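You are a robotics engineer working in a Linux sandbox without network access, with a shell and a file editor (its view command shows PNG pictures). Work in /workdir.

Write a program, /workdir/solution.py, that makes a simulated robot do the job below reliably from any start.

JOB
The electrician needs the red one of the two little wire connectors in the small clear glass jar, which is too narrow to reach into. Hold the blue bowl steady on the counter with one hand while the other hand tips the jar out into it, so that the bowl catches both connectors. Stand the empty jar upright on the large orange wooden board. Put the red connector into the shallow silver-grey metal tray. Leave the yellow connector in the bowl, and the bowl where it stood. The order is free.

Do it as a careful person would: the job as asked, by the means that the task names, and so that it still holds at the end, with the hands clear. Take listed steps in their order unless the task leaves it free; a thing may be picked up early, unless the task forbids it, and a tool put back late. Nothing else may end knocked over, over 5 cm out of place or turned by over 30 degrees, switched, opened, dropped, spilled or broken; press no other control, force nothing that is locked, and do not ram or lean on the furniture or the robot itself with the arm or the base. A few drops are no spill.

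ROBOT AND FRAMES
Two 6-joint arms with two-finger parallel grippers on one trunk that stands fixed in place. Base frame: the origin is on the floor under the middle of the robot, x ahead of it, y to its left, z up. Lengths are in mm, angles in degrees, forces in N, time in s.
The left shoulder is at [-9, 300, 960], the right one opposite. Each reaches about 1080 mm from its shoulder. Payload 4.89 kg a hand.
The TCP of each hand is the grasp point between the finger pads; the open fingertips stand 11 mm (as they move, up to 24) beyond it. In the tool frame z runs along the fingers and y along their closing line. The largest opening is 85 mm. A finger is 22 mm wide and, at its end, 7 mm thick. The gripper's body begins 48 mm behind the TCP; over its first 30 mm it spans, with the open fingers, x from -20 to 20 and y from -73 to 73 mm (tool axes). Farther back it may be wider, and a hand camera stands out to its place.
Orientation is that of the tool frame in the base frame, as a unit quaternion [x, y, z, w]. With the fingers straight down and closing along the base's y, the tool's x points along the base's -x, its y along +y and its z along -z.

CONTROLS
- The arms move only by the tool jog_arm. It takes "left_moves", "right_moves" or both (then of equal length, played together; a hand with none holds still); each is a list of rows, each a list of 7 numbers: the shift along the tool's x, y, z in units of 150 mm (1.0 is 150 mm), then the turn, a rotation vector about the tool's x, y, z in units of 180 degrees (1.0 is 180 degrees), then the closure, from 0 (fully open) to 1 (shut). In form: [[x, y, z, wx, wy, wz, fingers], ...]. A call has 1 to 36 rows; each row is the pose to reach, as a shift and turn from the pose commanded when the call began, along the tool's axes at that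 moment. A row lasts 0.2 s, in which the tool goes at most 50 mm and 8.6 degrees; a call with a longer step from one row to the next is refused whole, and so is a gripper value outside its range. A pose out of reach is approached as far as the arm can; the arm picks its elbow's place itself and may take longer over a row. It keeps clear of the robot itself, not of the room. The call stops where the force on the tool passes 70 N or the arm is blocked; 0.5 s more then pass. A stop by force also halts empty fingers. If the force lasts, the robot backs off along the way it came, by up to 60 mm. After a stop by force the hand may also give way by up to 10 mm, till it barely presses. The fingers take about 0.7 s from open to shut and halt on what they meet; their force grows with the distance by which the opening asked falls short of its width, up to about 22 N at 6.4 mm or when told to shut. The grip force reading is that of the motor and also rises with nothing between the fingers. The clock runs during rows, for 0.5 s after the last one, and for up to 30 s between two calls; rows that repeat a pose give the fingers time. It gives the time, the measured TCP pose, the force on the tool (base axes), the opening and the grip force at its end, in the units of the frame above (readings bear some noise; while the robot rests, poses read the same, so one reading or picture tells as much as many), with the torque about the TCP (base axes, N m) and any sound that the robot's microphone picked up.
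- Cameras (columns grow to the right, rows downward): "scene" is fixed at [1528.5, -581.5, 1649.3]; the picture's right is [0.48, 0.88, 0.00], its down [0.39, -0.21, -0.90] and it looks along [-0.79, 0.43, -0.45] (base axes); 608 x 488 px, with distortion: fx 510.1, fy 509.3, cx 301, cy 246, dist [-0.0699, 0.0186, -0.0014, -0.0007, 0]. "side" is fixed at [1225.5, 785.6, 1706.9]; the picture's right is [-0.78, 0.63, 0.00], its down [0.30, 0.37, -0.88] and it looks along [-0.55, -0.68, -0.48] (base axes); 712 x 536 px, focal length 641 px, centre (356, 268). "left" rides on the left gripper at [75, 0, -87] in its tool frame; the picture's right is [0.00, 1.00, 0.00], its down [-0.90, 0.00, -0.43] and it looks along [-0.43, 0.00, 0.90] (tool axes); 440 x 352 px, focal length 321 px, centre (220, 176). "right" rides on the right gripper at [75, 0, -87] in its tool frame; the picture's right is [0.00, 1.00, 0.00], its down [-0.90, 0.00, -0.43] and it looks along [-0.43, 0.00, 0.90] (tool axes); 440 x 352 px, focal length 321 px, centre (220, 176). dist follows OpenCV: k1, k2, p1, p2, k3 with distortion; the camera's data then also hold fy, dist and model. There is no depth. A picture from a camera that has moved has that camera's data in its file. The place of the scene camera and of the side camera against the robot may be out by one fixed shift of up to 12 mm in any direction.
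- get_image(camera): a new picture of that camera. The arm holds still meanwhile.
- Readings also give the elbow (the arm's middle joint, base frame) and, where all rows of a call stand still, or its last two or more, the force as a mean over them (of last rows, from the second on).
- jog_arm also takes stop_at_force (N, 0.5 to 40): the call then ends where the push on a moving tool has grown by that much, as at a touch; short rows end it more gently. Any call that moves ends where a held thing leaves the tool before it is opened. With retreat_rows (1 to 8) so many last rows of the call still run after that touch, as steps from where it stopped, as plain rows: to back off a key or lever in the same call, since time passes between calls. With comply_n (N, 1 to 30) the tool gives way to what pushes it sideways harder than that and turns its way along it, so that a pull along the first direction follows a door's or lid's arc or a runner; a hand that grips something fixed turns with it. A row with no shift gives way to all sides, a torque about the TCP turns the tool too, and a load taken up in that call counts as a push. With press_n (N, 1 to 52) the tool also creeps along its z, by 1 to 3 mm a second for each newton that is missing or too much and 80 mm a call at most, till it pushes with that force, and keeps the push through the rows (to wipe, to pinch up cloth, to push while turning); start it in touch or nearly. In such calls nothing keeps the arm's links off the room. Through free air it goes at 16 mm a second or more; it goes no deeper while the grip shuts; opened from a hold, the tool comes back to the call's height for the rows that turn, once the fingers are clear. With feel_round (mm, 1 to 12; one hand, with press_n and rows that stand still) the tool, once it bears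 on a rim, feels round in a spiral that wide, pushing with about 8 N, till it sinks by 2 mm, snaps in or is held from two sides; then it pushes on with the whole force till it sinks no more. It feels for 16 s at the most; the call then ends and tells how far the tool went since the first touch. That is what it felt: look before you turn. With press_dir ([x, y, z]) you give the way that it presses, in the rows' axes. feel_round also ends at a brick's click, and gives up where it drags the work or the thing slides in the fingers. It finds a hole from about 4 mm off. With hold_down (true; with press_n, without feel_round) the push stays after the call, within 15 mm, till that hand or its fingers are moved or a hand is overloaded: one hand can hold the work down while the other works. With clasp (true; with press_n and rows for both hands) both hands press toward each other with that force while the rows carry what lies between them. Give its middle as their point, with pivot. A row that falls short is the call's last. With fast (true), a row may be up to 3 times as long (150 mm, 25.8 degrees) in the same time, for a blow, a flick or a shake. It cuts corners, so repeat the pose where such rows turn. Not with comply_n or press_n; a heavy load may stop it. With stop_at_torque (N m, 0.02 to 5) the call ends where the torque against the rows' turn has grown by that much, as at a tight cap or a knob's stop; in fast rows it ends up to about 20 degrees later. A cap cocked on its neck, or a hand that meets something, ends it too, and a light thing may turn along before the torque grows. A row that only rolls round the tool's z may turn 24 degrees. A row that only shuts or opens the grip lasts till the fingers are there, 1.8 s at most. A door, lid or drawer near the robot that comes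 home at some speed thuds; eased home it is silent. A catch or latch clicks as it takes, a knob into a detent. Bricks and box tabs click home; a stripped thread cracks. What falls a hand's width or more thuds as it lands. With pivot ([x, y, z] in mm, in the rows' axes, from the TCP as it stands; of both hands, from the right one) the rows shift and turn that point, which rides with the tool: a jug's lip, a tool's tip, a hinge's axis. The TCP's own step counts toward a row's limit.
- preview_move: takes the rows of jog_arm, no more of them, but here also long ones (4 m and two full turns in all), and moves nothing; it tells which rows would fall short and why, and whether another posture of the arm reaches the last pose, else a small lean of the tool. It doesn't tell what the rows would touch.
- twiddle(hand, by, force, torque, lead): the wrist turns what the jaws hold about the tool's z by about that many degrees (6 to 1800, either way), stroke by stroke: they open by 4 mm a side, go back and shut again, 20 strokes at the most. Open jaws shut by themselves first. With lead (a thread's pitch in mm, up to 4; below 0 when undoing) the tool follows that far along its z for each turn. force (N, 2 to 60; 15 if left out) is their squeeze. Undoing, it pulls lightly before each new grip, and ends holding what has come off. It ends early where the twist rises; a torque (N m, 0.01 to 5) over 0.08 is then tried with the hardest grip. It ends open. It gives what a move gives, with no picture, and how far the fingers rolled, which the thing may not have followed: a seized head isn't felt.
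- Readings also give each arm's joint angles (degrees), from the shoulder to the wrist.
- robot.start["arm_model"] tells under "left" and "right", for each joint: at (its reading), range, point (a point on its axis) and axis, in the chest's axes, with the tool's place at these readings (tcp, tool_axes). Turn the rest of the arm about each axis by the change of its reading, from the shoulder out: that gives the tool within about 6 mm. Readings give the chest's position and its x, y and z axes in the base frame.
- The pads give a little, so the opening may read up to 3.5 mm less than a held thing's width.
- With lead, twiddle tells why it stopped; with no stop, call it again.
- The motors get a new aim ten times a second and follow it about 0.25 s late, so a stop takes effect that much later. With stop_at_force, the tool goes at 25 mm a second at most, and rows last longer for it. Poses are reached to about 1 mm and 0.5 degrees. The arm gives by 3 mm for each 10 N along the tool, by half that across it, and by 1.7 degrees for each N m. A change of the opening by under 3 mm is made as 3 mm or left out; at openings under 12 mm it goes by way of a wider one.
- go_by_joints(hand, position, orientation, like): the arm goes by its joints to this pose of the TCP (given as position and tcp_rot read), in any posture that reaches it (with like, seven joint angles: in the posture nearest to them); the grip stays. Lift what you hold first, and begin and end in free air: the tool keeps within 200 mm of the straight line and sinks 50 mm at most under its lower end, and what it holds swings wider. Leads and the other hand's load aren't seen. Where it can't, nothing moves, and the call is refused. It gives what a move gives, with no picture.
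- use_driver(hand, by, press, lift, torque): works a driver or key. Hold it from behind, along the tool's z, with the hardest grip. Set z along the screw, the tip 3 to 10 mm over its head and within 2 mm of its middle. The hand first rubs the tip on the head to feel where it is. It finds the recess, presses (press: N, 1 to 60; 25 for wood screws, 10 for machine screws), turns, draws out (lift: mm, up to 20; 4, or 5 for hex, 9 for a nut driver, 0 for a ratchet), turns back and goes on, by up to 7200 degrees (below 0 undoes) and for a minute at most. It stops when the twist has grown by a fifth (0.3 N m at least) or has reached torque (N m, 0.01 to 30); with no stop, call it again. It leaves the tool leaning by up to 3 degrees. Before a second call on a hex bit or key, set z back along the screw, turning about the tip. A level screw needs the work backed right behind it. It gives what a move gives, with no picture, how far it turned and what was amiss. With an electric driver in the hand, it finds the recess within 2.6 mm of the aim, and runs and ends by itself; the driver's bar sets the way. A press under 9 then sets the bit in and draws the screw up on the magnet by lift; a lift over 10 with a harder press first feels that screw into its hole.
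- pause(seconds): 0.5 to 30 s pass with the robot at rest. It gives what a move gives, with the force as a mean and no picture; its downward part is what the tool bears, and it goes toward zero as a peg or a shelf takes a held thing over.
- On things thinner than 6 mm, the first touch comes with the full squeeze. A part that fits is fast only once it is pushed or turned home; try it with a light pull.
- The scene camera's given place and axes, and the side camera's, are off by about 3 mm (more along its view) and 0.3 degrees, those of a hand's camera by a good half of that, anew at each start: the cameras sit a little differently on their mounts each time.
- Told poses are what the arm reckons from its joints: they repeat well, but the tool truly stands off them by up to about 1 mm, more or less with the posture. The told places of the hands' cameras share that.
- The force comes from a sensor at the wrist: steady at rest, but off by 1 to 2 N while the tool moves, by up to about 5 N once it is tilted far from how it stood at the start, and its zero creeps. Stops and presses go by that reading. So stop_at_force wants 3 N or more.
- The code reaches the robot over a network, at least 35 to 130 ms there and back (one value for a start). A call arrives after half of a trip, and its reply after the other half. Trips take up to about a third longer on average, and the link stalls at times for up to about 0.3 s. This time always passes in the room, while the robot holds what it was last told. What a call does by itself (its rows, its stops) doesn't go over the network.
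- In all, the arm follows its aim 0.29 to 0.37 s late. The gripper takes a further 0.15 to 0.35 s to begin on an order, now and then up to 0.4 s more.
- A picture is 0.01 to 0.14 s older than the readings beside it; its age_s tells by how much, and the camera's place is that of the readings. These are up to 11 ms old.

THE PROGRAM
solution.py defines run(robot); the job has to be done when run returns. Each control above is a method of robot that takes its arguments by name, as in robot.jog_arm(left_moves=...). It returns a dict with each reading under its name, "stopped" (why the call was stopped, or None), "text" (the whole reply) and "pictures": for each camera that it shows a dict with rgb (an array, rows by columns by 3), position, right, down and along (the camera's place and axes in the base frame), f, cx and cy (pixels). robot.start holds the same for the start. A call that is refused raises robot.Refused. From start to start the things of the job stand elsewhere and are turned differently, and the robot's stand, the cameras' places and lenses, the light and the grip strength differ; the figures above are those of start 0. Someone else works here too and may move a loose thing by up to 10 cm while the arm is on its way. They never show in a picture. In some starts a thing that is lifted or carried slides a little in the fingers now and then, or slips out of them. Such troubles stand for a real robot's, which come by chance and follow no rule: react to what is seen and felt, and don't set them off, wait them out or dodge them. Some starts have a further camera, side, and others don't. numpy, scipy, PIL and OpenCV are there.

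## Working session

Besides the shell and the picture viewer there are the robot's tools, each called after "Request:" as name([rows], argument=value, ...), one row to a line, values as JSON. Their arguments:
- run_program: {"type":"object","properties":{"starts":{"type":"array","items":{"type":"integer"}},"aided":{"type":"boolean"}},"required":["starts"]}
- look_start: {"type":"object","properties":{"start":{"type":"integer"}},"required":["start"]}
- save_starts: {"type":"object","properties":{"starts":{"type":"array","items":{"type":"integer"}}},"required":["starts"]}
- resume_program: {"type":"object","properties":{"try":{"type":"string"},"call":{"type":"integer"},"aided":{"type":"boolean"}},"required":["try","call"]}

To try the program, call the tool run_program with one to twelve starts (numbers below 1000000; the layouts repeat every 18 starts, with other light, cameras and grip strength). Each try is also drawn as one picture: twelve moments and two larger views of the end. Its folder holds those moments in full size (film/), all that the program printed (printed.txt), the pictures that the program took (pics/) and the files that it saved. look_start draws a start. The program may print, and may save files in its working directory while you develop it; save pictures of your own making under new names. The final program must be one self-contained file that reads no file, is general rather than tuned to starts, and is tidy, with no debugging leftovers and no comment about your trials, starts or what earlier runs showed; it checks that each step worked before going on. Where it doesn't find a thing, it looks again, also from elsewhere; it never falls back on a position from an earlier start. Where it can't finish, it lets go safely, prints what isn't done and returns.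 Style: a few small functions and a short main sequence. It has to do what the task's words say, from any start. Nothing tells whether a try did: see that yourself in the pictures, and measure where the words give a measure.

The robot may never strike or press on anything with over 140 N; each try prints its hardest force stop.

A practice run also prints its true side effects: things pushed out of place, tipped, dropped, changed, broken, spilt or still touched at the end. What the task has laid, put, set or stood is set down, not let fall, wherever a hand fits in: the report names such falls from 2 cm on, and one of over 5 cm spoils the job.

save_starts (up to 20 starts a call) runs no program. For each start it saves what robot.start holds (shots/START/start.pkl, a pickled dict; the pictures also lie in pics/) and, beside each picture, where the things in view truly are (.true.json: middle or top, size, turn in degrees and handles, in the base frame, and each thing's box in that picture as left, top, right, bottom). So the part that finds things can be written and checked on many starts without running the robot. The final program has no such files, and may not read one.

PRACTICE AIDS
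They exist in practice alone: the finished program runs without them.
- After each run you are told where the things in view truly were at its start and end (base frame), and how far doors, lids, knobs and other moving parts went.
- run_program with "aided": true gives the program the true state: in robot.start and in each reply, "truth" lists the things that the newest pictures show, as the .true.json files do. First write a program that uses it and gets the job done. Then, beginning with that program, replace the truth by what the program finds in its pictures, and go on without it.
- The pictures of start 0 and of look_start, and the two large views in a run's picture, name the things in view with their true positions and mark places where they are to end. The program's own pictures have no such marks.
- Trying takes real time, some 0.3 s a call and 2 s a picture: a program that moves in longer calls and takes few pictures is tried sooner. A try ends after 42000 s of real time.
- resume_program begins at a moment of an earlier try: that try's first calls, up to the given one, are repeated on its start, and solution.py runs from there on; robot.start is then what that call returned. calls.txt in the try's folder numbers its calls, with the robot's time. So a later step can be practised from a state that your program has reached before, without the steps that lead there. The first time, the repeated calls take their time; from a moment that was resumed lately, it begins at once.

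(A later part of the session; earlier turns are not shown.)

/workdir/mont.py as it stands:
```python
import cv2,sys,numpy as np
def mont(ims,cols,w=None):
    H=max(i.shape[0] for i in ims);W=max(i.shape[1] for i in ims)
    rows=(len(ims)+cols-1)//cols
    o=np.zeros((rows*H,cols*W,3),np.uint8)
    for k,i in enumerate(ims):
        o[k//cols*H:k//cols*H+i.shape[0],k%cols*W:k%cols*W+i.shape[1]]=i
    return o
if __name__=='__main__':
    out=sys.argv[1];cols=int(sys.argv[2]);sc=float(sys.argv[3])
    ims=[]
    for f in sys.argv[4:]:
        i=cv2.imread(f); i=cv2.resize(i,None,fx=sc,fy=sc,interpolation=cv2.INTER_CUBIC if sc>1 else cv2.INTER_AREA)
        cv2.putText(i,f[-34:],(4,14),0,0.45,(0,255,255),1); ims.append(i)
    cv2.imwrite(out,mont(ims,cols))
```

```bash
cd /workdir && cat -n core.py
```

```text
     1	"""Tip the jar out into the bowl, stand it on the board, put the red connector in the tray.
     2	
     3	The left hand handles the jar; the right hand holds the bowl and then sorts the connectors.
     4	Things are found with the hand cameras. Lengths are in mm, angles in degrees, and a pose is
     5	a pair of position and rotation matrix in the base frame.
     6	"""
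     7	import itertools
     8	
     9	import cv2
    10	import numpy as np
    11	from scipy import ndimage
    12	from scipy.optimize import least_squares
    13	from scipy.spatial.transform import Rotation
    14	
    15	X, Y, Z = np.eye(3)
    16	ARM_BASE = {'left': np.array([60, 420, 960.0]), 'right': np.array([60, -420, 960.0])}
    17	CAMERA = np.array([75, 0, -87.0])           # in the tool frame
    18	SIGHT = np.array([-0.29, 0, 0.957])         # a line of sight that passes clear of the fingers
    19	COUNTER = 1060.0                            # all heights below are over the counter
    20	BOARD_TOP, TRAY_FLOOR, TRAY_RIM, BOWL_RIM, JAR_TOP, JAR_GRIP = 32, 4, 22, 68, 85, 50
    21	JAR_LEAN = 55                               # of the tool while the jar in it is upright
    22	TRAY_HALF = np.array([75, 55])
    23	BOWL_WALL = ([33, 36.7, 42.4, 48.3, 54, 62, 68, 71, 80, 81], [8, 10, 15, 22, 29, 41, 56, 68, 68, 0])
    24	LOOKOUTS = {'left': [(630, 130), (720, 420), (760, 0), (680, 640), (520, 280)],
    25	            'right': [(660, -240), (660, -580), (780, -400), (700, -40), (520, -400)]}
    26	BARE = {'red': 0.4, 'yellow': 0.55}         # least tint of a connector outside the jar
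    27	# Roll and lean of the tool, and the place of the jar's mouth: beyond, left of and over the bowl.
    28	POUR = [(0, 55, -70, 55, 185), (50, 60, -45, 35, 160), (90, 63, -18, 15, 130),
    29	        (113, 65, -5, 8, 115), (130, 68, -3, 8, 108), (142, 71, -3, 8, 105), (160, 72, -12, 22, 115)]
    30	
    31	
    32	class Setback(Exception):
    33	    """A move was cut short or its check failed; the step may be tried again."""
    34	
    35	
    36	class GiveUp(Exception):
    37	    """The job cannot be finished."""
    38	
    39	
    40	# ---------------------------------------------------------------- geometry
    41	
    42	def turn(axis, angle):
    43	    return Rotation.from_rotvec(np.radians(angle) * axis).as_matrix()
    44	
    45	
    46	def aim(yaw, lean=0, tilt=0, roll=0):
    47	    """Fingers down, leaning outward along yaw, tilted sideways and rolled about themselves."""
    48	    return turn(Z, yaw) @ turn(X, tilt) @ turn(Y, 180 - lean) @ turn(Z, roll)
    49	
    50	
    51	def toward(yaw):
    52	    a = np.radians(yaw)
    53	    return np.stack([np.cos(a), np.sin(a), 0 * a], -1)
    54	
    55	
    56	def at(place, height=0):
    57	    """The point(s) at this height over a place given by x and y."""
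    58	    place = np.asarray(place, float)
    59	    return np.stack(np.broadcast_arrays(place[..., 0], place[..., 1], COUNTER + height), -1)
    60	
    61	
    62	def apart(a, b):
    63	    return np.linalg.norm(np.asarray(a)[..., :2] - np.asarray(b)[..., :2], axis=-1)
    64	
    65	
    66	def heading(hand, place):
    67	    return np.degrees(np.arctan2(*(place[:2] - ARM_BASE[hand][:2])[::-1]))
    68	
    69	
    70	def spare_reach(hand, position, rotation):
    71	    """How far the arm is from being stretched out in this pose."""
    72	    wrist = position - 242 * rotation[:, 2] - ARM_BASE[hand]
    73	    offset = np.arcsin(134 / np.hypot(*wrist[:2])) * (1 if hand == 'left' else -1)
    74	    normal = toward(np.degrees(np.arctan2(wrist[1], wrist[0]) + offset) + 90)
    75	    link = np.cross(rotation[:, 2], normal)
    76	    end = wrist - 100 * link / np.linalg.norm(link)
    77	    return 817 - np.linalg.norm(end - end @ normal * normal)
    78	
    79	
    80	def over(hand, point, offset, lean=0, roll=0):
    81	    """The most upright pose in reach that has the point at this offset in the tool frame."""
    82	    for lean in range(lean, 60, 4):
    83	        rotation = aim(heading(hand, point), lean, roll=roll)
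    84	        if spare_reach(hand, point - rotation @ offset, rotation) > 20:
    85	            break
    86	    return point - rotation @ offset, rotation
    87	
    88	
    89	def fingertip(opening):
    90	    """How far the fingertips stand beyond the TCP."""
    91	    return np.sqrt(57.5 ** 2 - (opening / 2 - 5.7) ** 2) - 33
    92	
    93	
    94	def fingers(opening):
    95	    """Corners of the two fingers with their links, in the tool frame."""
    96	    y, z = opening / 2, fingertip(opening)
    97	    half = np.array([(11, y, z), (11, y + 7.5, z), (11, y + 16, z - 33), (15, y + 35, z - 48),
    98	                     (22, 73, -58), (22, y, -48)])
    99	    finger = np.r_[half, half * [-1, 1, 1]]
   100	    return np.array([finger, finger * [1, -1, 1]])
   101	
   102	
   103	def cone(middle, axis, rings=2):
   104	    """Points on the surface of a connector, from its wide end to its narrow one."""
   105	    side = np.cross(axis, [0.01, 0.02, 1])
   106	    side /= np.linalg.norm(side)
   107	    ring = toward(np.arange(0, 360, 22.5))[:, :2] @ [side, np.cross(axis, side)]
   108	    return np.concatenate([middle + 12 * t * axis + (5.95 - 1.85 * t) * ring for t in np.linspace(-1, 1, rings)])
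   109	
   110	
   111	def inside_tray(tray, points):
   112	    """How far points lie inside the tray's outline."""
   113	    local = (at(points) - at(tray)) @ turn(Z, tray[2])
   114	    return (TRAY_HALF - np.abs(local[..., :2])).min(-1)
   115	
   116	
   117	def ground(places, points):
   118	    """Height of the counter, the bowl or the tray under points, in the base frame."""
   119	    bowl = np.interp(apart(points, places['bowl']), *BOWL_WALL)
   120	    tray = np.interp(inside_tray(places['tray'], points), [-5, -4, 7, 9], [0, TRAY_RIM, TRAY_RIM, TRAY_FLOOR])
   121	    return COUNTER + np.maximum(bowl, tray)
   122	
   123	
   124	# ---------------------------------------------------------------- seeing
   125	
   126	class Picture:
   127	    """A hand camera's picture as planes of brightness, redness and yellowness (logarithms)."""
   128	
   129	    def __init__(self, data, cast=None, shift=0):
   130	        self.place = np.array(data['position']) + shift
   131	        self.axes = np.array([data['right'], data['down'], data['along']], float)
   132	        self.f, self.centre = data['f'], np.array([data['cx'], data['cy']]) - 0.5
   133	        log = np.log(cv2.GaussianBlur(data['rgb'].astype(np.float32), (0, 0), 0.9) + 4)
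   134	        self.cast = np.median(-np.diff(log), axis=(0, 1)) if cast is None else cast
   135	        self.red, self.yellow = np.moveaxis(-np.diff(log) - self.cast, -1, 0)
   136	        self.light = log.mean(-1)
   137	
   138	    def hide(self, corners):
   139	        mask = np.zeros(self.light.shape, np.uint8)
   140	        cv2.fillConvexPoly(mask, cv2.convexHull(self.pixel(corners).astype(np.int32)), 1)
   141	        for plane in (self.red, self.yellow, self.light):
   142	            plane[mask > 0] = np.nan
   143	
   144	    def pixel(self, points):
   145	        local = (points - self.place) @ self.axes.T
   146	        return local[..., :2] / np.maximum(local[..., 2:], 1) * self.f + self.centre
   147	
   148	    def point(self, pixel, height):
   149	        ray = np.append((pixel - self.centre) / self.f, 1) @ self.axes
   150	        return self.place + ray * (COUNTER + height - self.place[2]) / min(ray[2], -0.01)
   151	
   152	    def read(self, plane, points):
   153	        return ndimage.map_coordinates(plane, np.moveaxis(self.pixel(points), -1, 0)[::-1], order=1, cval=np.nan)
   154	
   155	    def edge(self, plane, inner, outer, contrast, least=0):
   156	        """From -1 to 1: how clearly the plane rises across the visible part of an outline."""
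   157	        rise = np.tanh((self.read(plane, outer) - self.read(plane, inner) - least) / contrast)
   158	        return np.nansum(rise, -1) / np.maximum(np.isfinite(rise).sum(-1), 0.6 * rise.shape[-1])
   159	
   160	    def orange(self):
   161	        return (self.red > 0.17) & (self.yellow > 0.33) & (self.yellow > self.red)
   162	
   163	    def patches(self, colour, level):
   164	        """Pixels of each pure red or yellow patch of a connector's size, the largest first."""
   165	        own, other, purity = (self.red, self.yellow, 0.27) if colour == 'red' else (self.yellow, self.red, 0.8)
   166	        labels, _ = ndimage.label((own > level) & (own > other))
   167	        found = []
   168	        for patch in ndimage.value_indices(labels, ignore_value=0).values():
   169	            pixels = np.transpose(patch[::-1])
   170	            scale = (self.point(pixels.mean(0), 14) - self.place) @ self.axes[2] / self.f
   171	            if (len(pixels) > 12 and len(pixels) * scale ** 2 > 50 and np.ptp(pixels, axis=0).max() * scale < 40
   172	                    and np.median(other[patch]) < purity * np.median(own[patch])):
   173	                found.append(pixels)
   174	        return sorted(found, key=len, reverse=True)
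   175	
   176	
   177	def search(score, guess, span, cell):
   178	    """The best parameters and their score, on three ever finer grids round the guess."""
   179	    best, span, cell = np.array([guess, span, cell], float)
   180	    for _ in range(3):
   181	        steps = np.meshgrid(*[np.arange(-s, s + c / 2, c) for s, c in zip(span, cell)])
   182	        grid = best + np.stack(steps, -1).reshape(-1, 1, len(best))
   183	        values = np.concatenate([score(part) for part in np.array_split(grid, len(grid) // 5000 + 1)])
   184	        best, span, cell = grid[values.argmax(), 0], cell, cell / 3
   185	    return best, values.max()
   186	
   187	
   188	def mount_error(picture, position, rotation, opening):
   189	    """How far the camera sits off its told place (tool frame), from the outline of the dark pads."""
   190	    def outline(grow):
   191	        corner = toward(np.linspace(0, 90, 4)) * (4 + grow) + [7, -4, 0]
   192	        rim = [*corner[1:, :2], *(corner[:, :2] * [-1, 1]), *[(x, grow) for x in (-4, -1, 1, 4)],
   193	               *[(-11 - grow, z) for z in (-8, -12, -16, -20)]]
   194	        pad = [(x, 0, z) for x, z in rim] + [(11, 1.4 + grow, z) for z in (-5, -10, -15, -20)]
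   195	        pad = np.array(pad) + [0, opening / 2, fingertip(opening)]
   196	        return position + np.r_[pad, pad * [1, -1, 1]] @ rotation.T
   197	
   198	    def score(shift):
   199	        return picture.edge(picture.light, outline(-0.7) - shift @ rotation.T, outline(0.7) - shift @ rotation.T, 1)
   200	
   201	    shift, value = search(score, [0, 0, 0], [7, 7, 9], [0.7, 0.7, 0.7])
   202	    return shift if value > 0.25 else np.zeros(3)
   203	
   204	
   205	def find_bowl(picture):
   206	    """The middle of the circle where the cream inside meets the blue rim."""
   207	    blue = np.where(picture.orange() | (picture.red > 0.25), np.nan, -picture.red - picture.yellow)
   208	    ring = toward(np.arange(0, 360, 6))
   209	
   210	    def score(v):
   211	        return picture.edge(blue, at(v, BOWL_RIM) + 70.5 * ring, at(v, BOWL_RIM) + 74.5 * ring, 0.15)
   212	
   213	    place, value = search(score, picture.point(picture.centre - [0, 40], BOWL_RIM)[:2], [240, 270], [3, 3])
   214	    picture.value = value
   215	    return place if value > 0.4 else None
   216	
   217	
   218	def find_tray(picture):
   219	    """Middle and yaw of the dark-edged rectangle of the tray's size."""
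   220	    light = np.where(picture.orange(), np.nan, picture.light)
   221	    normal = np.repeat([[1, 0], [-1, 0], [0, 1], [0, -1]], 8, axis=0)
   222	    rim = (normal + np.tile(np.linspace(-0.8, 0.8, 8), 4)[:, None] * np.abs(normal[:, ::-1])) * TRAY_HALF
   223	
   224	    def score(v):
   225	        inner, outer = (at(v, 14) + e[:, :1] * toward(v[..., 2]) + e[:, 1:] * toward(v[..., 2] + 90)
   226	                        for e in (rim - 7 * normal, rim + 10 * normal))
   227	        return picture.edge(light, inner, outer, 0.2, least=0.1)
   228	
   229	    guess = [*picture.point(picture.centre - [0, 40], 0)[:2], 90]
   230	    place, value = search(score, guess, [260, 300, 90], [7, 7, 9])
   231	    picture.value = value
   232	    return place if value > 0.55 else None
   233	
   234	
   235	def find_board(picture):
   236	    """The most central spot on the orange board that has bare wood all round it."""
   237	    steps = np.arange(-320, 320, 4)
   238	    grid = picture.point(picture.centre, BOARD_TOP) + steps[:, None, None] * X + steps[:, None] * Y
   239	    wood = picture.orange()
   240	    if not wood.any():
   241	        return None
   242	    wood &= picture.light > np.median(picture.light[wood]) - 0.45
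   243	    room = 4 * ndimage.distance_transform_edt(ndimage.binary_closing(picture.read(wood * 1.0, grid) > 0.5))
   244	    picture.value = room.max()
   245	    spots = grid[room > 60, :2]
   246	    return spots[apart(spots, grid[room > 0].mean(0)).argmin()] if len(spots) else None
   247	
   248	
   249	def find_jar(picture):
   250	    """The glass hardly shows, so this is the middle of the pale red and yellow pair inside it."""
   251	    reds, yellows = ([picture.point(p.mean(0), 14)[:2] for p in picture.patches(colour, level)]
   252	                     for colour, level in (('red', 0.12), ('yellow', 0.1)))
   253	    pairs = [(red + yellow) / 2 for red, yellow in itertools.product(reds, yellows) if apart(red, yellow) < 32]
   254	    return pairs[0] if pairs else None
   255	
   256	
   257	def find_connector(picture, colour):
   258	    patches = picture.patches(colour, BARE[colour])
   259	    return picture.point(patches[0].mean(0), 14)[:2] if patches else None
   260	
   261	
   262	def fit_connector(pictures, colour, near, places):
   263	    """Middle and axis of the cone whose silhouettes match the patches near a place, or None."""
   264	    directions = toward(np.arange(0, 360, 15))[:, :2].T
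   265	    seen = []
   266	    for picture in pictures:
   267	        patches = [p for p in picture.patches(colour, BARE[colour]) if apart(picture.point(p.mean(0), 14), near) < 45]
   268	        if patches:
   269	            seen.append((picture, patches[0], (patches[0] @ directions).max(0)))
   270	    if not seen:
   271	        return None
   272	
   273	    def unpack(v):
   274	        return v[:3], v[3:6] / np.linalg.norm(v[3:6])
   275	
   276	    def misfit(v):
   277	        points = cone(*unpack(v))
   278	        outlines = [(picture.pixel(points) @ directions).max(0) + v[6] - extent for picture, _, extent in seen]
   279	        resting = (points[:, 2] - ground(places, points)).min()
   280	        return np.r_[np.concatenate(outlines), 2 * resting, v[6] + 1.5, np.linalg.norm(v[3:6]) - 1]
   281	
   282	    middle = np.mean([picture.point(patch.mean(0), 14) for picture, patch, _ in seen], axis=0)
   283	    axes = [*toward(np.arange(0, 360, 60)), Z, -Z]
< truncated lines 285-343 >
...ocal[..., 1]) - opening[:, None] / 2 - 7.5)
   343	        risk += 0.6 * np.exp(-np.maximum(beside, local[..., 2]).min(1) / 1.3)
   344	    return zip(risk, middle + (tips - fingertip(opening)[:, None] * Z) @ rotation.T, opening)
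   345	
   346	
   347	def plan_grip(places, target, other):
   348	    """The least risky grip that misses the walls and the other connector: risk, pose, opening."""
   349	    middle, axis = target
   350	    best = (np.inf, None, None)
   351	    leans = [(0, 0), *itertools.product((8, 16, 24, 32), range(0, 360, 30))]
   352	    for (lean, way), yaw in itertools.product(leans, range(-130, 131, 10)):
   353	        rotation = turn(toward(way), lean) @ aim(heading('right', middle) + yaw)
   354	        if 0.4 < abs(axis @ rotation[:, 1]) < 0.94 or spare_reach('right', middle - 90 * rotation[:, 2], rotation) < 8:
   355	            continue
   356	        risk, position, opening = min(grip_risks(places, target, other, rotation), key=lambda grip: grip[0])
   357	        risk += 0.002 * lean + 0.0002 * abs(yaw)
   358	        if risk < best[0]:
   359	            best = (risk, (position, rotation), opening)
   360	    return best
   361	
   362	
   363	# ---------------------------------------------------------------- the robot
   364	
   365	class Rig:
   366	    """The robot with its last readings, its cameras' corrections and the places seen so far."""
   367	
   368	    def __init__(self, robot):
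   369	        self.robot, self.reading = robot, robot.start
   370	        self.closure = {'left': 0.0, 'right': 0.0}
   371	        self.cameras, self.places, self.taken = {}, {}, {}
   372	
   373	    def pose(self, hand):
   374	        return np.array(self.reading[hand + '_position']), Rotation.from_quat(self.reading[hand + '_tcp_rot']).as_matrix()
   375	
   376	    def opening(self, hand):
   377	        return self.reading[hand + '_opening']
   378	
   379	    def holds(self, hand):
   380	        return self.closure[hand] == 1 and self.opening(hand) > 3
   381	
   382	    def play(self, hand, poses, **options):
   383	        """Run through poses, one a row; tell why that stopped, if it did."""
   384	        for first in range(0, len(poses), 35):
   385	            here, frame = self.pose(hand)
   386	            rows = [[*((p - here) @ frame / 150), *(Rotation.from_matrix(frame.T @ r).as_rotvec() / np.pi),
   387	                     self.closure[hand]] for p, r in poses[first:first + 35]]
   388	            self.reading = self.robot.jog_arm(**{hand + '_moves': rows + rows[-1:]}, **options)
   389	            if self.reading['stopped']:
   390	                break
   391	        return self.reading['stopped']
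   392	
   393	    def steps(self, hand, way, shift, swing):
   394	        poses = [self.pose(hand)]
   395	        for position, rotation in way:
   396	            p, r = poses[-1]
   397	            change = Rotation.from_matrix(r.T @ rotation).as_rotvec(degrees=True)
   398	            count = int(max(np.linalg.norm(position - p) / shift, np.linalg.norm(change) / swing)) + 1
   399	            poses += [(p + (position - p) * t, r @ turn(change, t)) for t in np.arange(1, count + 1) / count]
   400	        return poses[1:]
   401	
   402	    def move(self, hand, *way, shift=40, swing=7):
   403	        """Go through free air, by at most this shift and swing a row, and keep what is held."""
   404	        held = self.holds(hand)
   405	        stopped = self.play(hand, self.steps(hand, way, shift, swing))
   406	        if stopped or held and not self.holds(hand):
   407	            raise Setback(f'the {hand} hand was stopped or lost its hold ({stopped})')
   408	
   409	    def slide(self, hand, change, shift=15):
   410	        position, rotation = self.pose(hand)
   411	        self.move(hand, (position + change, rotation), shift=shift)
   412	
   413	    def feel(self, hand, pose, shift, force=3.5):
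   414	        """Go slowly toward a pose; tell whether something was touched on the way."""
   415	        return bool(self.play(hand, self.steps(hand, [pose], shift, 7), stop_at_force=force))
   416	
   417	    def grip(self, hand, opening):
   418	        self.closure[hand] = 1 - min(opening, 85) / 85
   419	        self.play(hand, [self.pose(hand)])
   420	
   421	    def take(self, hand, least, most):
   422	        """Shut the fingers on something of this width."""
   423	        self.taken[hand] = self.pose(hand)
   424	        self.grip(hand, 0)
   425	        if not least < self.opening(hand) < most:
   426	            raise Setback(f'the {hand} hand shut to {self.opening(hand)} mm')
   427	
   428	    def look(self, hand):
   429	        """A picture without the fingers; a camera's first one also gives its colour cast and true place."""
   430	        data = self.robot.get_image(camera=hand)['pictures'][hand]
   431	        position, rotation = self.pose(hand)
   432	        if hand not in self.cameras:
   433	            first = Picture(data)
   434	            self.cameras[hand] = first.cast, mount_error(first, position, rotation, self.opening(hand))
   435	        picture = Picture(data, self.cameras[hand][0], rotation @ self.cameras[hand][1])
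   436	        for finger in fingers(self.opening(hand)):
   437	            picture.hide(position + finger @ rotation.T)
   438	        return picture
   439	
   440	    def look_at(self, hand, place, height, distance, lean=0, roll=0):
   441	        self.move(hand, over(hand, at(place, height), CAMERA + distance * SIGHT, lean, roll))
   442	        return self.look(hand)
   443	
   444	
   445	# ---------------------------------------------------------------- steps
   446	
   447	def locate(rig, name):
   448	    """Look at a thing from close by; where it isn't there, search the counter from above."""
   449	    hand, find, close_look, tolerance = THINGS[name]
   450	    lookouts, expected = list(LOOKOUTS[hand]), rig.places.get(name)
   451	    for _ in range(16):
   452	        if expected is not None:
   453	            place = find(rig.look_at(hand, expected, *close_look))
   454	            if place is not None and apart(place, expected) < tolerance:
   455	                rig.places[name] = place
   456	                return place
   457	            expected = place
   458	        elif lookouts:
   459	            expected = find(rig.look_at(hand, lookouts.pop(0), 20, 410))
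   460	    raise GiveUp(f'cannot find the {name} one' if name in BARE else f'cannot find the {name}')
   461	
   462	
   463	def let_go(rig, hand):
   464	    """Set what the hand holds down where it was taken, open and draw back."""
   465	    rig.play(hand, [rig.pose(hand)] * 4)
   466	    if rig.holds(hand):
   467	        position, rotation = rig.taken[hand]
   468	        if np.linalg.norm(position - rig.pose(hand)[0]) > 15:
   469	            rig.move(hand, (position + 100 * Z, rotation))
   470	            rig.feel(hand, (position - 5 * Z, rotation), 3)
   471	    rig.grip(hand, 85 if hand == 'left' else max(rig.opening(hand) + 5, 22))
   472	    if rig.pose(hand)[0][2] < COUNTER + 110:
   473	        rig.slide(hand, -65 * rig.pose(hand)[1][:, 2])
   474	
   475	
   476	def persist(rig, hand, step, tries=4):
   477	    """Do a step; after a setback let go and begin it again."""
   478	    for _ in range(tries):
   479	        try:
   480	            return step(rig)
   481	        except Setback as setback:
   482	            print(f'{step.__name__}: {setback}')
   483	            let_go(rig, hand)
   484	    raise GiveUp(f'{step.__name__} failed {tries} times')
   485	
   486	
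   487	def hold_bowl(rig):
   488	    """Pinch the rim on the side away from the jar's path, with the fingers along the wall."""
   489	    rig.grip('right', 40)
   490	    bowl = locate(rig, 'bowl')
   491	    side = heading('left', bowl) - 45
   492	    rotation = aim(side + 90, 37, 10)
   493	    position = at(bowl, BOWL_RIM + 1) + 73 * toward(side) - 5 * toward(side + 90)
   494	    rig.move('right', (position + 55 * turn(toward(side + 90), 10) @ Z, rotation))
   495	    check = find_bowl(rig.look('right'))
   496	    if check is None or apart(check, bowl) > 7:
   497	        raise Setback('the bowl is not where it was')
   498	    if rig.feel('right', (position, rotation), 5, force=6):
   499	        raise Setback('something is in the way of the rim')
   500	    rig.take('right', 3, 22)
   501	
   502	
   503	def release_bowl(rig):
   504	    rig.grip('right', 36)
   505	    rig.slide('right', 60 * turn(toward(heading('left', rig.places['bowl']) + 45), 10) @ Z)
   506	
   507	
   508	def take_jar(rig):
   509	    jar = locate(rig, 'jar')
   510	    position, rotation = at(jar, JAR_GRIP), aim(heading('left', jar) - 15, JAR_LEAN)
   511	    rig.move('left', (position - 65 * rotation[:, 2], rotation))
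   512	    check = find_jar(rig.look('left'))
   513	    if check is None or apart(check, jar) > 15:
   514	        raise Setback('the jar is not where it was')
   515	    rig.move('left', (position, rotation), shift=20)
   516	    rig.take('left', 34, 50)
   517	    rig.slide('left', 100 * Z)
   518	
   519	
   520	def empty_jar(rig):
   521	    """Roll the jar over with its mouth low over the bowl's middle; farther if anything stays in."""
   522	    take_jar(rig)
   523	    bowl = rig.places['bowl']
   524	    frame = turn(Z, heading('left', bowl))
   525	    mouth = (JAR_TOP - JAR_GRIP) * aim(0, JAR_LEAN).T @ Z
   526	    rotations = [frame @ aim(0, lean, roll=roll) for roll, lean, *_ in POUR]
   527	    way = [(at(bowl) + frame @ key[2:] - r @ mouth, r) for key, r in zip(POUR, rotations)]
   528	    if min(spare_reach('left', *pose) for pose in way[:-1]) < -12:
   529	        raise GiveUp('the bowl is out of reach for pouring')
   530	    for tipped in (way[:-1], way, way):
   531	        rig.move('left', *tipped[:3])
   532	        rig.move('left', *tipped[3:], swing=3)
   533	        rig.move('left', *tipped[-2::-1])
   534	        if jar_is_empty(rig.look('left'), rig.pose('left')[0]):
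   535	            return
   536	    raise GiveUp('the connectors stay in the jar')
   537	
   538	
   539	def stand_jar(rig):
   540	    spot = locate(rig, 'board')
   541	    position, rotation = at(spot, BOARD_TOP + JAR_GRIP), aim(heading('left', spot), JAR_LEAN)
   542	    rig.move('left', (position + 65 * Z, rotation), (position + 25 * Z, rotation))
   543	    if not rig.feel('left', (position - 20 * Z, rotation), 2.5, force=4):
   544	        raise Setback('the jar met no board')
   545	    rig.grip('left', 85)
   546	    rig.slide('left', -80 * rotation[:, 2])
   547	    if not jar_stands_on_board(rig.look_at('left', spot, 50, 270, 20), spot):
   548	        raise GiveUp('the jar does not stand on the board')
   549	
   550	
   551	def measure_connectors(rig, near):
   552	    """Middle and axis of each connector near a place, from two sides; None for one not seen."""
   553	    pictures = [rig.look_at('right', near, 20, 200, roll=roll) for roll in (75, -75)]
   554	    return {colour: fit_connector(pictures, colour, near, rig.places) for colour in BARE}
   555	
   556	
   557	def pick(rig, pose, opening):
   558	    position, rotation = pose
   559	    down = rotation[:, 2]
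   560	    rig.grip('right', opening)
   561	    rig.move('right', (position - 70 * down + 20 * Z, rotation), (position - 65 * down, rotation))
   562	    if not rig.feel('right', (position - 16 * down, rotation), 5, force=5):
   563	        rig.feel('right', (position + 3 * down, rotation), 1.4, force=3)
   564	    if (position - rig.pose('right')[0]) @ down > 4:
   565	        raise Setback('the fingers met something early')
   566	    rig.slide('right', -1.2 * down)
   567	    rig.take('right', 7, 28)
   568	    rig.slide('right', -75 * down)
   569	
   570	
   571	def put(rig, place):
   572	    """Lower the held connector at a place till it touches, and let it go."""
   573	    floor = at(place, ground(rig.places, at(place)) - COUNTER)
   574	    position, rotation = over('right', floor, fingertip(rig.opening('right')) * Z)
   575	    rig.move('right', (position + 80 * Z, rotation), (position + 28 * Z, rotation), shift=30)
   576	    if not rig.feel('right', (position - 4 * Z, rotation), 1.8, force=3):
   577	        raise Setback('the connector met no floor')
   578	    rig.grip('right', rig.opening('right') + 10)
   579	    rig.slide('right', 80 * Z)
   580	
   581	
   582	def lies_in(rig, vessel, place):
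   583	    return apart(place, rig.places['bowl']) < 60 if vessel == 'bowl' else inside_tray(rig.places['tray'], place) > 4
   584	
   585	
   586	def deliver(rig, colour, vessel):
   587	    """Bring a connector into a vessel from wherever it lies, and see it there."""
   588	    place = locate(rig, colour)
   589	    if lies_in(rig, vessel, place):
   590	        return
   591	    bowl = locate(rig, 'bowl') if apart(place, rig.places['bowl']) < 110 else rig.places['bowl']
   592	    seen = measure_connectors(rig, bowl if lies_in(rig, 'bowl', place) else place)
   593	    target, other = seen.pop(colour), seen.popitem()[1]
   594	    if target is None:
   595	        raise Setback(f'the {colour} one is not where it was')
   596	    risk, pose, opening = plan_grip(rig.places, target, other)
   597	    if risk > 0.45 and other:
   598	        other_risk, *other_grip = plan_grip(rig.places, other, target)
   599	        if other_risk < risk:
   600	            pick(rig, *other_grip)
   601	            put(rig, bowl - 16 * (target[0][:2] - bowl) / apart(target[0], bowl))
   602	            raise Setback('the other connector had to be moved aside')
   603	    pick(rig, pose, opening)
   604	    goal = rig.places[colour] = locate(rig, vessel)[:2]
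   605	    put(rig, goal)
   606	    locate(rig, vessel)
   607	    if not lies_in(rig, vessel, locate(rig, colour)):
   608	        raise Setback(f'the {colour} one is not in the {vessel}')
   609	
   610	
   611	def sort_connectors(rig):
   612	    deliver(rig, 'red', 'tray')
   613	    deliver(rig, 'yellow', 'bowl')
   614	
   615	
   616	def run(robot):
   617	    rig = Rig(robot)
   618	    undone = ['empty the jar into the bowl', 'stand the jar on the board', 'put the red connector in the tray']
   619	    try:
   620	        for name in ('jar', 'board', 'tray'):
   621	            locate(rig, name)
   622	        persist(rig, 'right', hold_bowl)
   623	        persist(rig, 'left', empty_jar)
   624	        undone.pop(0)
   625	        stand_jar(rig)
   626	        undone.pop(0)
   627	        release_bowl(rig)
   628	        rig.places['red'] = rig.places['yellow'] = rig.places['bowl']
   629	        persist(rig, 'right', sort_connectors, tries=10)
   630	        print('Done.')
   631	    except (GiveUp, Setback, robot.Refused) as reason:
   632	        print(f'Stopped: {reason}. Not done: {"; ".join(undone)}.')
   633	        for hand in ('left', 'right'):
   634	            let_go(rig, hand)
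```

```bash
cd /workdir && cat footer.py && cat pk.py && cat rep.py && cat lg.py && ls runs | tail -30
```

```text
# ======================= development logging
import pickle as _pk, sys as _sys, time as _time, traceback as _tb
_LOG, _DBG = [], []
def _who():
    names = [f.name for f in _tb.extract_stack() if f.name in globals() and f.name not in ('run', '_who', 'persist', '_run')]
    return '/'.join(n for n in names if not n.startswith('_'))
def _fmt(v):
    if isinstance(v, (tuple, list)): return '(' + ','.join(map(_fmt, v)) + ')'
    if isinstance(v, dict): return str({k: _fmt(x) for k, x in v.items()})
    if isinstance(v, np.ndarray): return np.array2string(v[:, 2] if v.ndim == 2 else v, precision=2, suppress_small=True, separator=',').replace(' ', '')
    return f'{v:.2f}' if isinstance(v, float) else str(v)
class _Proxy:
    def __init__(s, robot): s.robot, s.start, s.Refused, s.r, s.n = robot, robot.start, robot.Refused, robot.start, 0
    def jog_arm(s, **k):
        s.n += 1; r = s.r = s.robot.jog_arm(**k); h = 'left' if 'left_moves' in k else 'right'
        extra = [l[:150] for l in r['text'].split('\n') if not l.startswith(('left', 'right', 'chest', 'time', 'stopped')) and l.strip()]
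        _DBG.append(f"{s.n} t{r['time']} {_who()} {h[0]} n{len(k[h + '_moves'])} {r[h + '_position']} op{r[h + '_opening']} F{r[h + '_contact_force']} {(r['stopped'] or '')[:90]} {extra or ''}")
        return r
    def get_image(s, camera):
        s.n += 1; r = s.robot.get_image(camera=camera)
        _LOG.append((f'{s.n} ' + _who(), camera, r['pictures'][camera], r.get('truth'), {k: v for k, v in s.r.items() if k.startswith(('left', 'right'))}))
        _DBG.append(f'{s.n} LOOK {camera} ' + ' '.join(f"{t['name'].split()[-1]}{[int(c) for c in t['centre']]}t{t['tilt']}" for t in r.get('truth') or [] if t['name'].split()[-1] in ('jar', 'bowl', 'tray', 'connector')))
        return r
def _spy(name):
    f = globals()[name]
    def _g(*a, **k):
        t = _time.time(); v = f(*a, **k); p = a[0][0] if isinstance(a[0], list) else a[0]
        _DBG.append(f"   {name} {a[1] if len(a) > 1 and isinstance(a[1], str) else ''} {_fmt(v)} val {_fmt(getattr(p, 'value', ''))} {_time.time() - t:.1f}s")
        return v
    globals()[name] = _g
    for k, v in THINGS.items():
        if v[1] is f: THINGS[k] = (v[0], _g, *v[2:])
for _n in [n for n in globals() if n.startswith(('find_', 'jar_', 'fit_', 'plan_', 'mount_'))]: _spy(_n)
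_print = print
def print(*a): _DBG.append('>>> ' + ' '.join(map(str, a))); _print(*[str(x)[:170] for x in a])
_run = globals().get('practice', run)
def run(robot):
    try: _run(_Proxy(robot))
    finally:
        _pk.dump(_LOG, open('log.pkl', 'wb')); open('dbg.txt', 'w').write('\n'.join(_DBG) + '\n'); _LOG.clear(); _DBG.clear()
import sys,re
for d in sys.argv[1:]:
    print(d);L=open(d+'/dbg.txt').read().split('\n')
    for i,l in enumerate(L):
        if 'fit_connector red' in l:
            print('  ',L[i-1].split()[0],' '.join(re.findall(r'(?:bowl|connector)\[[^]]*\]t\d+',L[i-1])).replace('connector','').replace(', ',','))
        if 'fit_conn' in l or 'plan_grip' in l:print('    ',l.strip().replace('fit_connector ','').rsplit(' ',1)[0])
        if '/pick' in l and ('stopped' in l or i+1<len(L) and '/pick' not in L[i+1] or '/pick' in L[min(i+1,len(L)-1)] and '/pick' not in L[min(i+2,len(L)-1)]):print('      ',re.sub(r' t[\d.]+ \S+ r','',l).replace(', ',',')[:84])
"""short per-try digest from dbg.txt"""
import sys,re,glob,numpy as np
for d in sorted(glob.glob(sys.argv[1]),key=lambda d:int(d.split('start')[-1])):
    L=open(d+'/dbg.txt').read().split('\n');o=[];first={};last={}
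    for l in L:
        if 'plan_grip' in l:o.append('r'+l.split('(')[1][:4])
        elif l.startswith('>>>') and 'Done' not in l:o.append('<'+l[4:90]+'>')
        elif 'stopped in' in l and 'changed by as much' not in l:o.append('STOP@'+' '.join(l.split()[:3]))
        elif re.search(r'find_\w+ \w* None',l):o.append('no-'+l.split()[0][5:]+l.split()[1].replace('None',''))
        elif 'LOOK' in l:
            for n,c in re.findall(r'(jar|bowl|tray)(\[[^]]*\])',l):
                c=np.array(eval(c));first.setdefault(n,c)
                if n in last and np.abs(c-last[n])[:2].max()>15 and (n!='jar' or c[2]<1110):o.append(f'MOVED {n}{(c-last[n]).tolist()}@{l.split()[0]}')
                last[n]=c
    print(d.split('start')[-1],' '.join(o),'| bowl',(last['bowl']-first['bowl'])[:2] if 'bowl' in last else '',L[-2][:12])
import pickle,sys,cv2,re,numpy as np
from mont import mont
def load(d): return pickle.load(open(d+'/log.pkl','rb'))
if __name__=='__main__':
    out,cols,sc,pat=sys.argv[1],int(sys.argv[2]),float(sys.argv[3]),sys.argv[4]
    ims=[]
    for d in sys.argv[5:]:
        for e in load(d):
            if re.search(pat,e[0]) and e[1] in('left','right'):
                i=cv2.resize(np.ascontiguousarray(e[2]['rgb'][...,::-1]),None,fx=sc,fy=sc,interpolation=cv2.INTER_AREA if sc<1 else cv2.INTER_CUBIC)
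                cv2.putText(i,d.split('_')[-1][5:]+': '+e[0][:36],(4,14),0,0.42,(0,255,255),1);ims.append(i)
    cv2.imwrite(out,mont(ims,cols))
006_start15
006_start2
006_start3
006_start4
006_start5
006_start6
006_start8
006_start9
007_start0
007_start17
007_start4
007_start5
007_start6
007_start8
008_start17
008_start4
008_start5
008_start8
009_start18
009_start19
009_start20
009_start21
009_start22
009_start23
009_start24
009_start25
009_start26
009_start27
009_start28
009_start4
```

```bash
cd /workdir && sed -n 280,346p core.py
```

```text
        return np.r_[np.concatenate(outlines), 2 * resting, v[6] + 1.5, np.linalg.norm(v[3:6]) - 1]

    middle = np.mean([picture.point(patch.mean(0), 14) for picture, patch, _ in seen], axis=0)
    axes = [*toward(np.arange(0, 360, 60)), Z, -Z]
    fits = [least_squares(misfit, [*middle, *axis, 0], loss='soft_l1', max_nfev=30) for axis in axes]
    best = min(fits, key=lambda fit: fit.cost)
    pictures[0].value = best.cost, best.x[6]
    return unpack(best.x)


def jar_is_empty(picture, tcp):
    """Whether neither colour shows over the bottom of the upright jar that is held at this point."""
    points = tcp + np.arange(-16, 17, 2)[:, None, None] * picture.axes[0] - np.arange(24, 46, 3)[:, None] * Z
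    red, yellow = picture.read(picture.red, points), picture.read(picture.yellow, points)
    return ((red > 0.15) & (yellow < 0.27 * red) | (yellow > 0.1) & (red < 0.8 * yellow)).mean() < 0.07


def jar_stands_on_board(picture, place):
    """Whether the glass shows as a pale upright column against the wood near this place."""
    sides = np.array([side * picture.axes[0] for side in (1, -1) for _ in range(8)])
    heights = np.tile(np.linspace(4, 46, 8), 2)[:, None] * Z

    def score(v):
        column = at(v, BOARD_TOP) + heights
        return picture.edge(picture.yellow, column + 16 * sides, column + 28 * sides, 0.15)

    picture.value = search(score, place, [15, 15], [3, 3])[1]
    return search(score, place, [15, 15], [3, 3])[1] > 0.65


# For each thing: the hand that looks, the finder, a close look (height aimed at, distance, lean),
# and how far from the expected place it may be found without a further look.
THINGS = {'jar': ('left', find_jar, (20, 260, 25), 45),
          'board': ('left', find_board, (150, 290, 0), 200),
          'bowl': ('right', find_bowl, (20, 270, 0), 45),
          'tray': ('right', find_tray, (40, 270, 0), 45),
          'red': ('right', lambda picture: find_connector(picture, 'red'), (20, 240, 0), 60),
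          'yellow': ('right', lambda picture: find_connector(picture, 'yellow'), (20, 240, 0), 60)}


# ---------------------------------------------------------------- planning a grip on a connector

def grip_risks(places, target, other, rotation):
    """For one tool rotation: risk, TCP position and opening of grips with various offsets and gaps."""
    middle, axis = target
    along = axis @ rotation
    slant = np.degrees(np.arccos(min(abs(along[1]), 1)))
    contacts = np.outer([-6, -6], along) if slant > 45 else np.outer([-12, 12], along) - 2 * Z
    width = ((cone(*target) - middle) @ rotation)[:, 1]
    offset, gap_a, gap_b = np.array(list(itertools.product((-8, -4, 0, 4, 8), *[(2, 3.5, 5.5)] * 2))).T
    opening = np.ptp(width) + gap_a + gap_b
    tips = np.c_[contacts[:, 0].mean() + offset, width.min() - gap_a + opening / 2, 0 * offset]
    camera = [(x, y, -68) for x in (55, 78, 102) for y in (-24, 24)]
    hand = np.array([np.r_[fingers(w).reshape(-1, 3), camera] - fingertip(w) * Z for w in opening])
    for _ in range(3):
        points = middle + (tips[:, None] + hand) @ rotation.T
        tips[:, 2] += (points[..., 2] - ground(places, points) - 3 * (hand[..., 2] < -1)).min(1) * 0.8
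    risk = (np.exp(-gap_a) + np.exp(-gap_b) + (min(slant, 90 - slant) / 45) ** 2 + 0.03 * (slant < 45)
            + np.exp((contacts[:, 2] - tips[:, 2:] + 1) / 1.3).mean(1)
            + np.exp((np.abs(contacts[:, 0] - tips[:, :1]) - 11) / 1.5).mean(1))
    if other:
        local = (cone(*other, rings=5) - middle) @ rotation - tips[:, None]
        beside = np.maximum(np.abs(local[..., 0]) - 11, np.abs(local[..., 1]) - opening[:, None] / 2 - 7.5)
        risk += 0.6 * np.exp(-np.maximum(beside, local[..., 2]).min(1) / 1.3)
    return zip(risk, middle + (tips - fingertip(opening)[:, None] * Z) @ rotation.T, opening)
```

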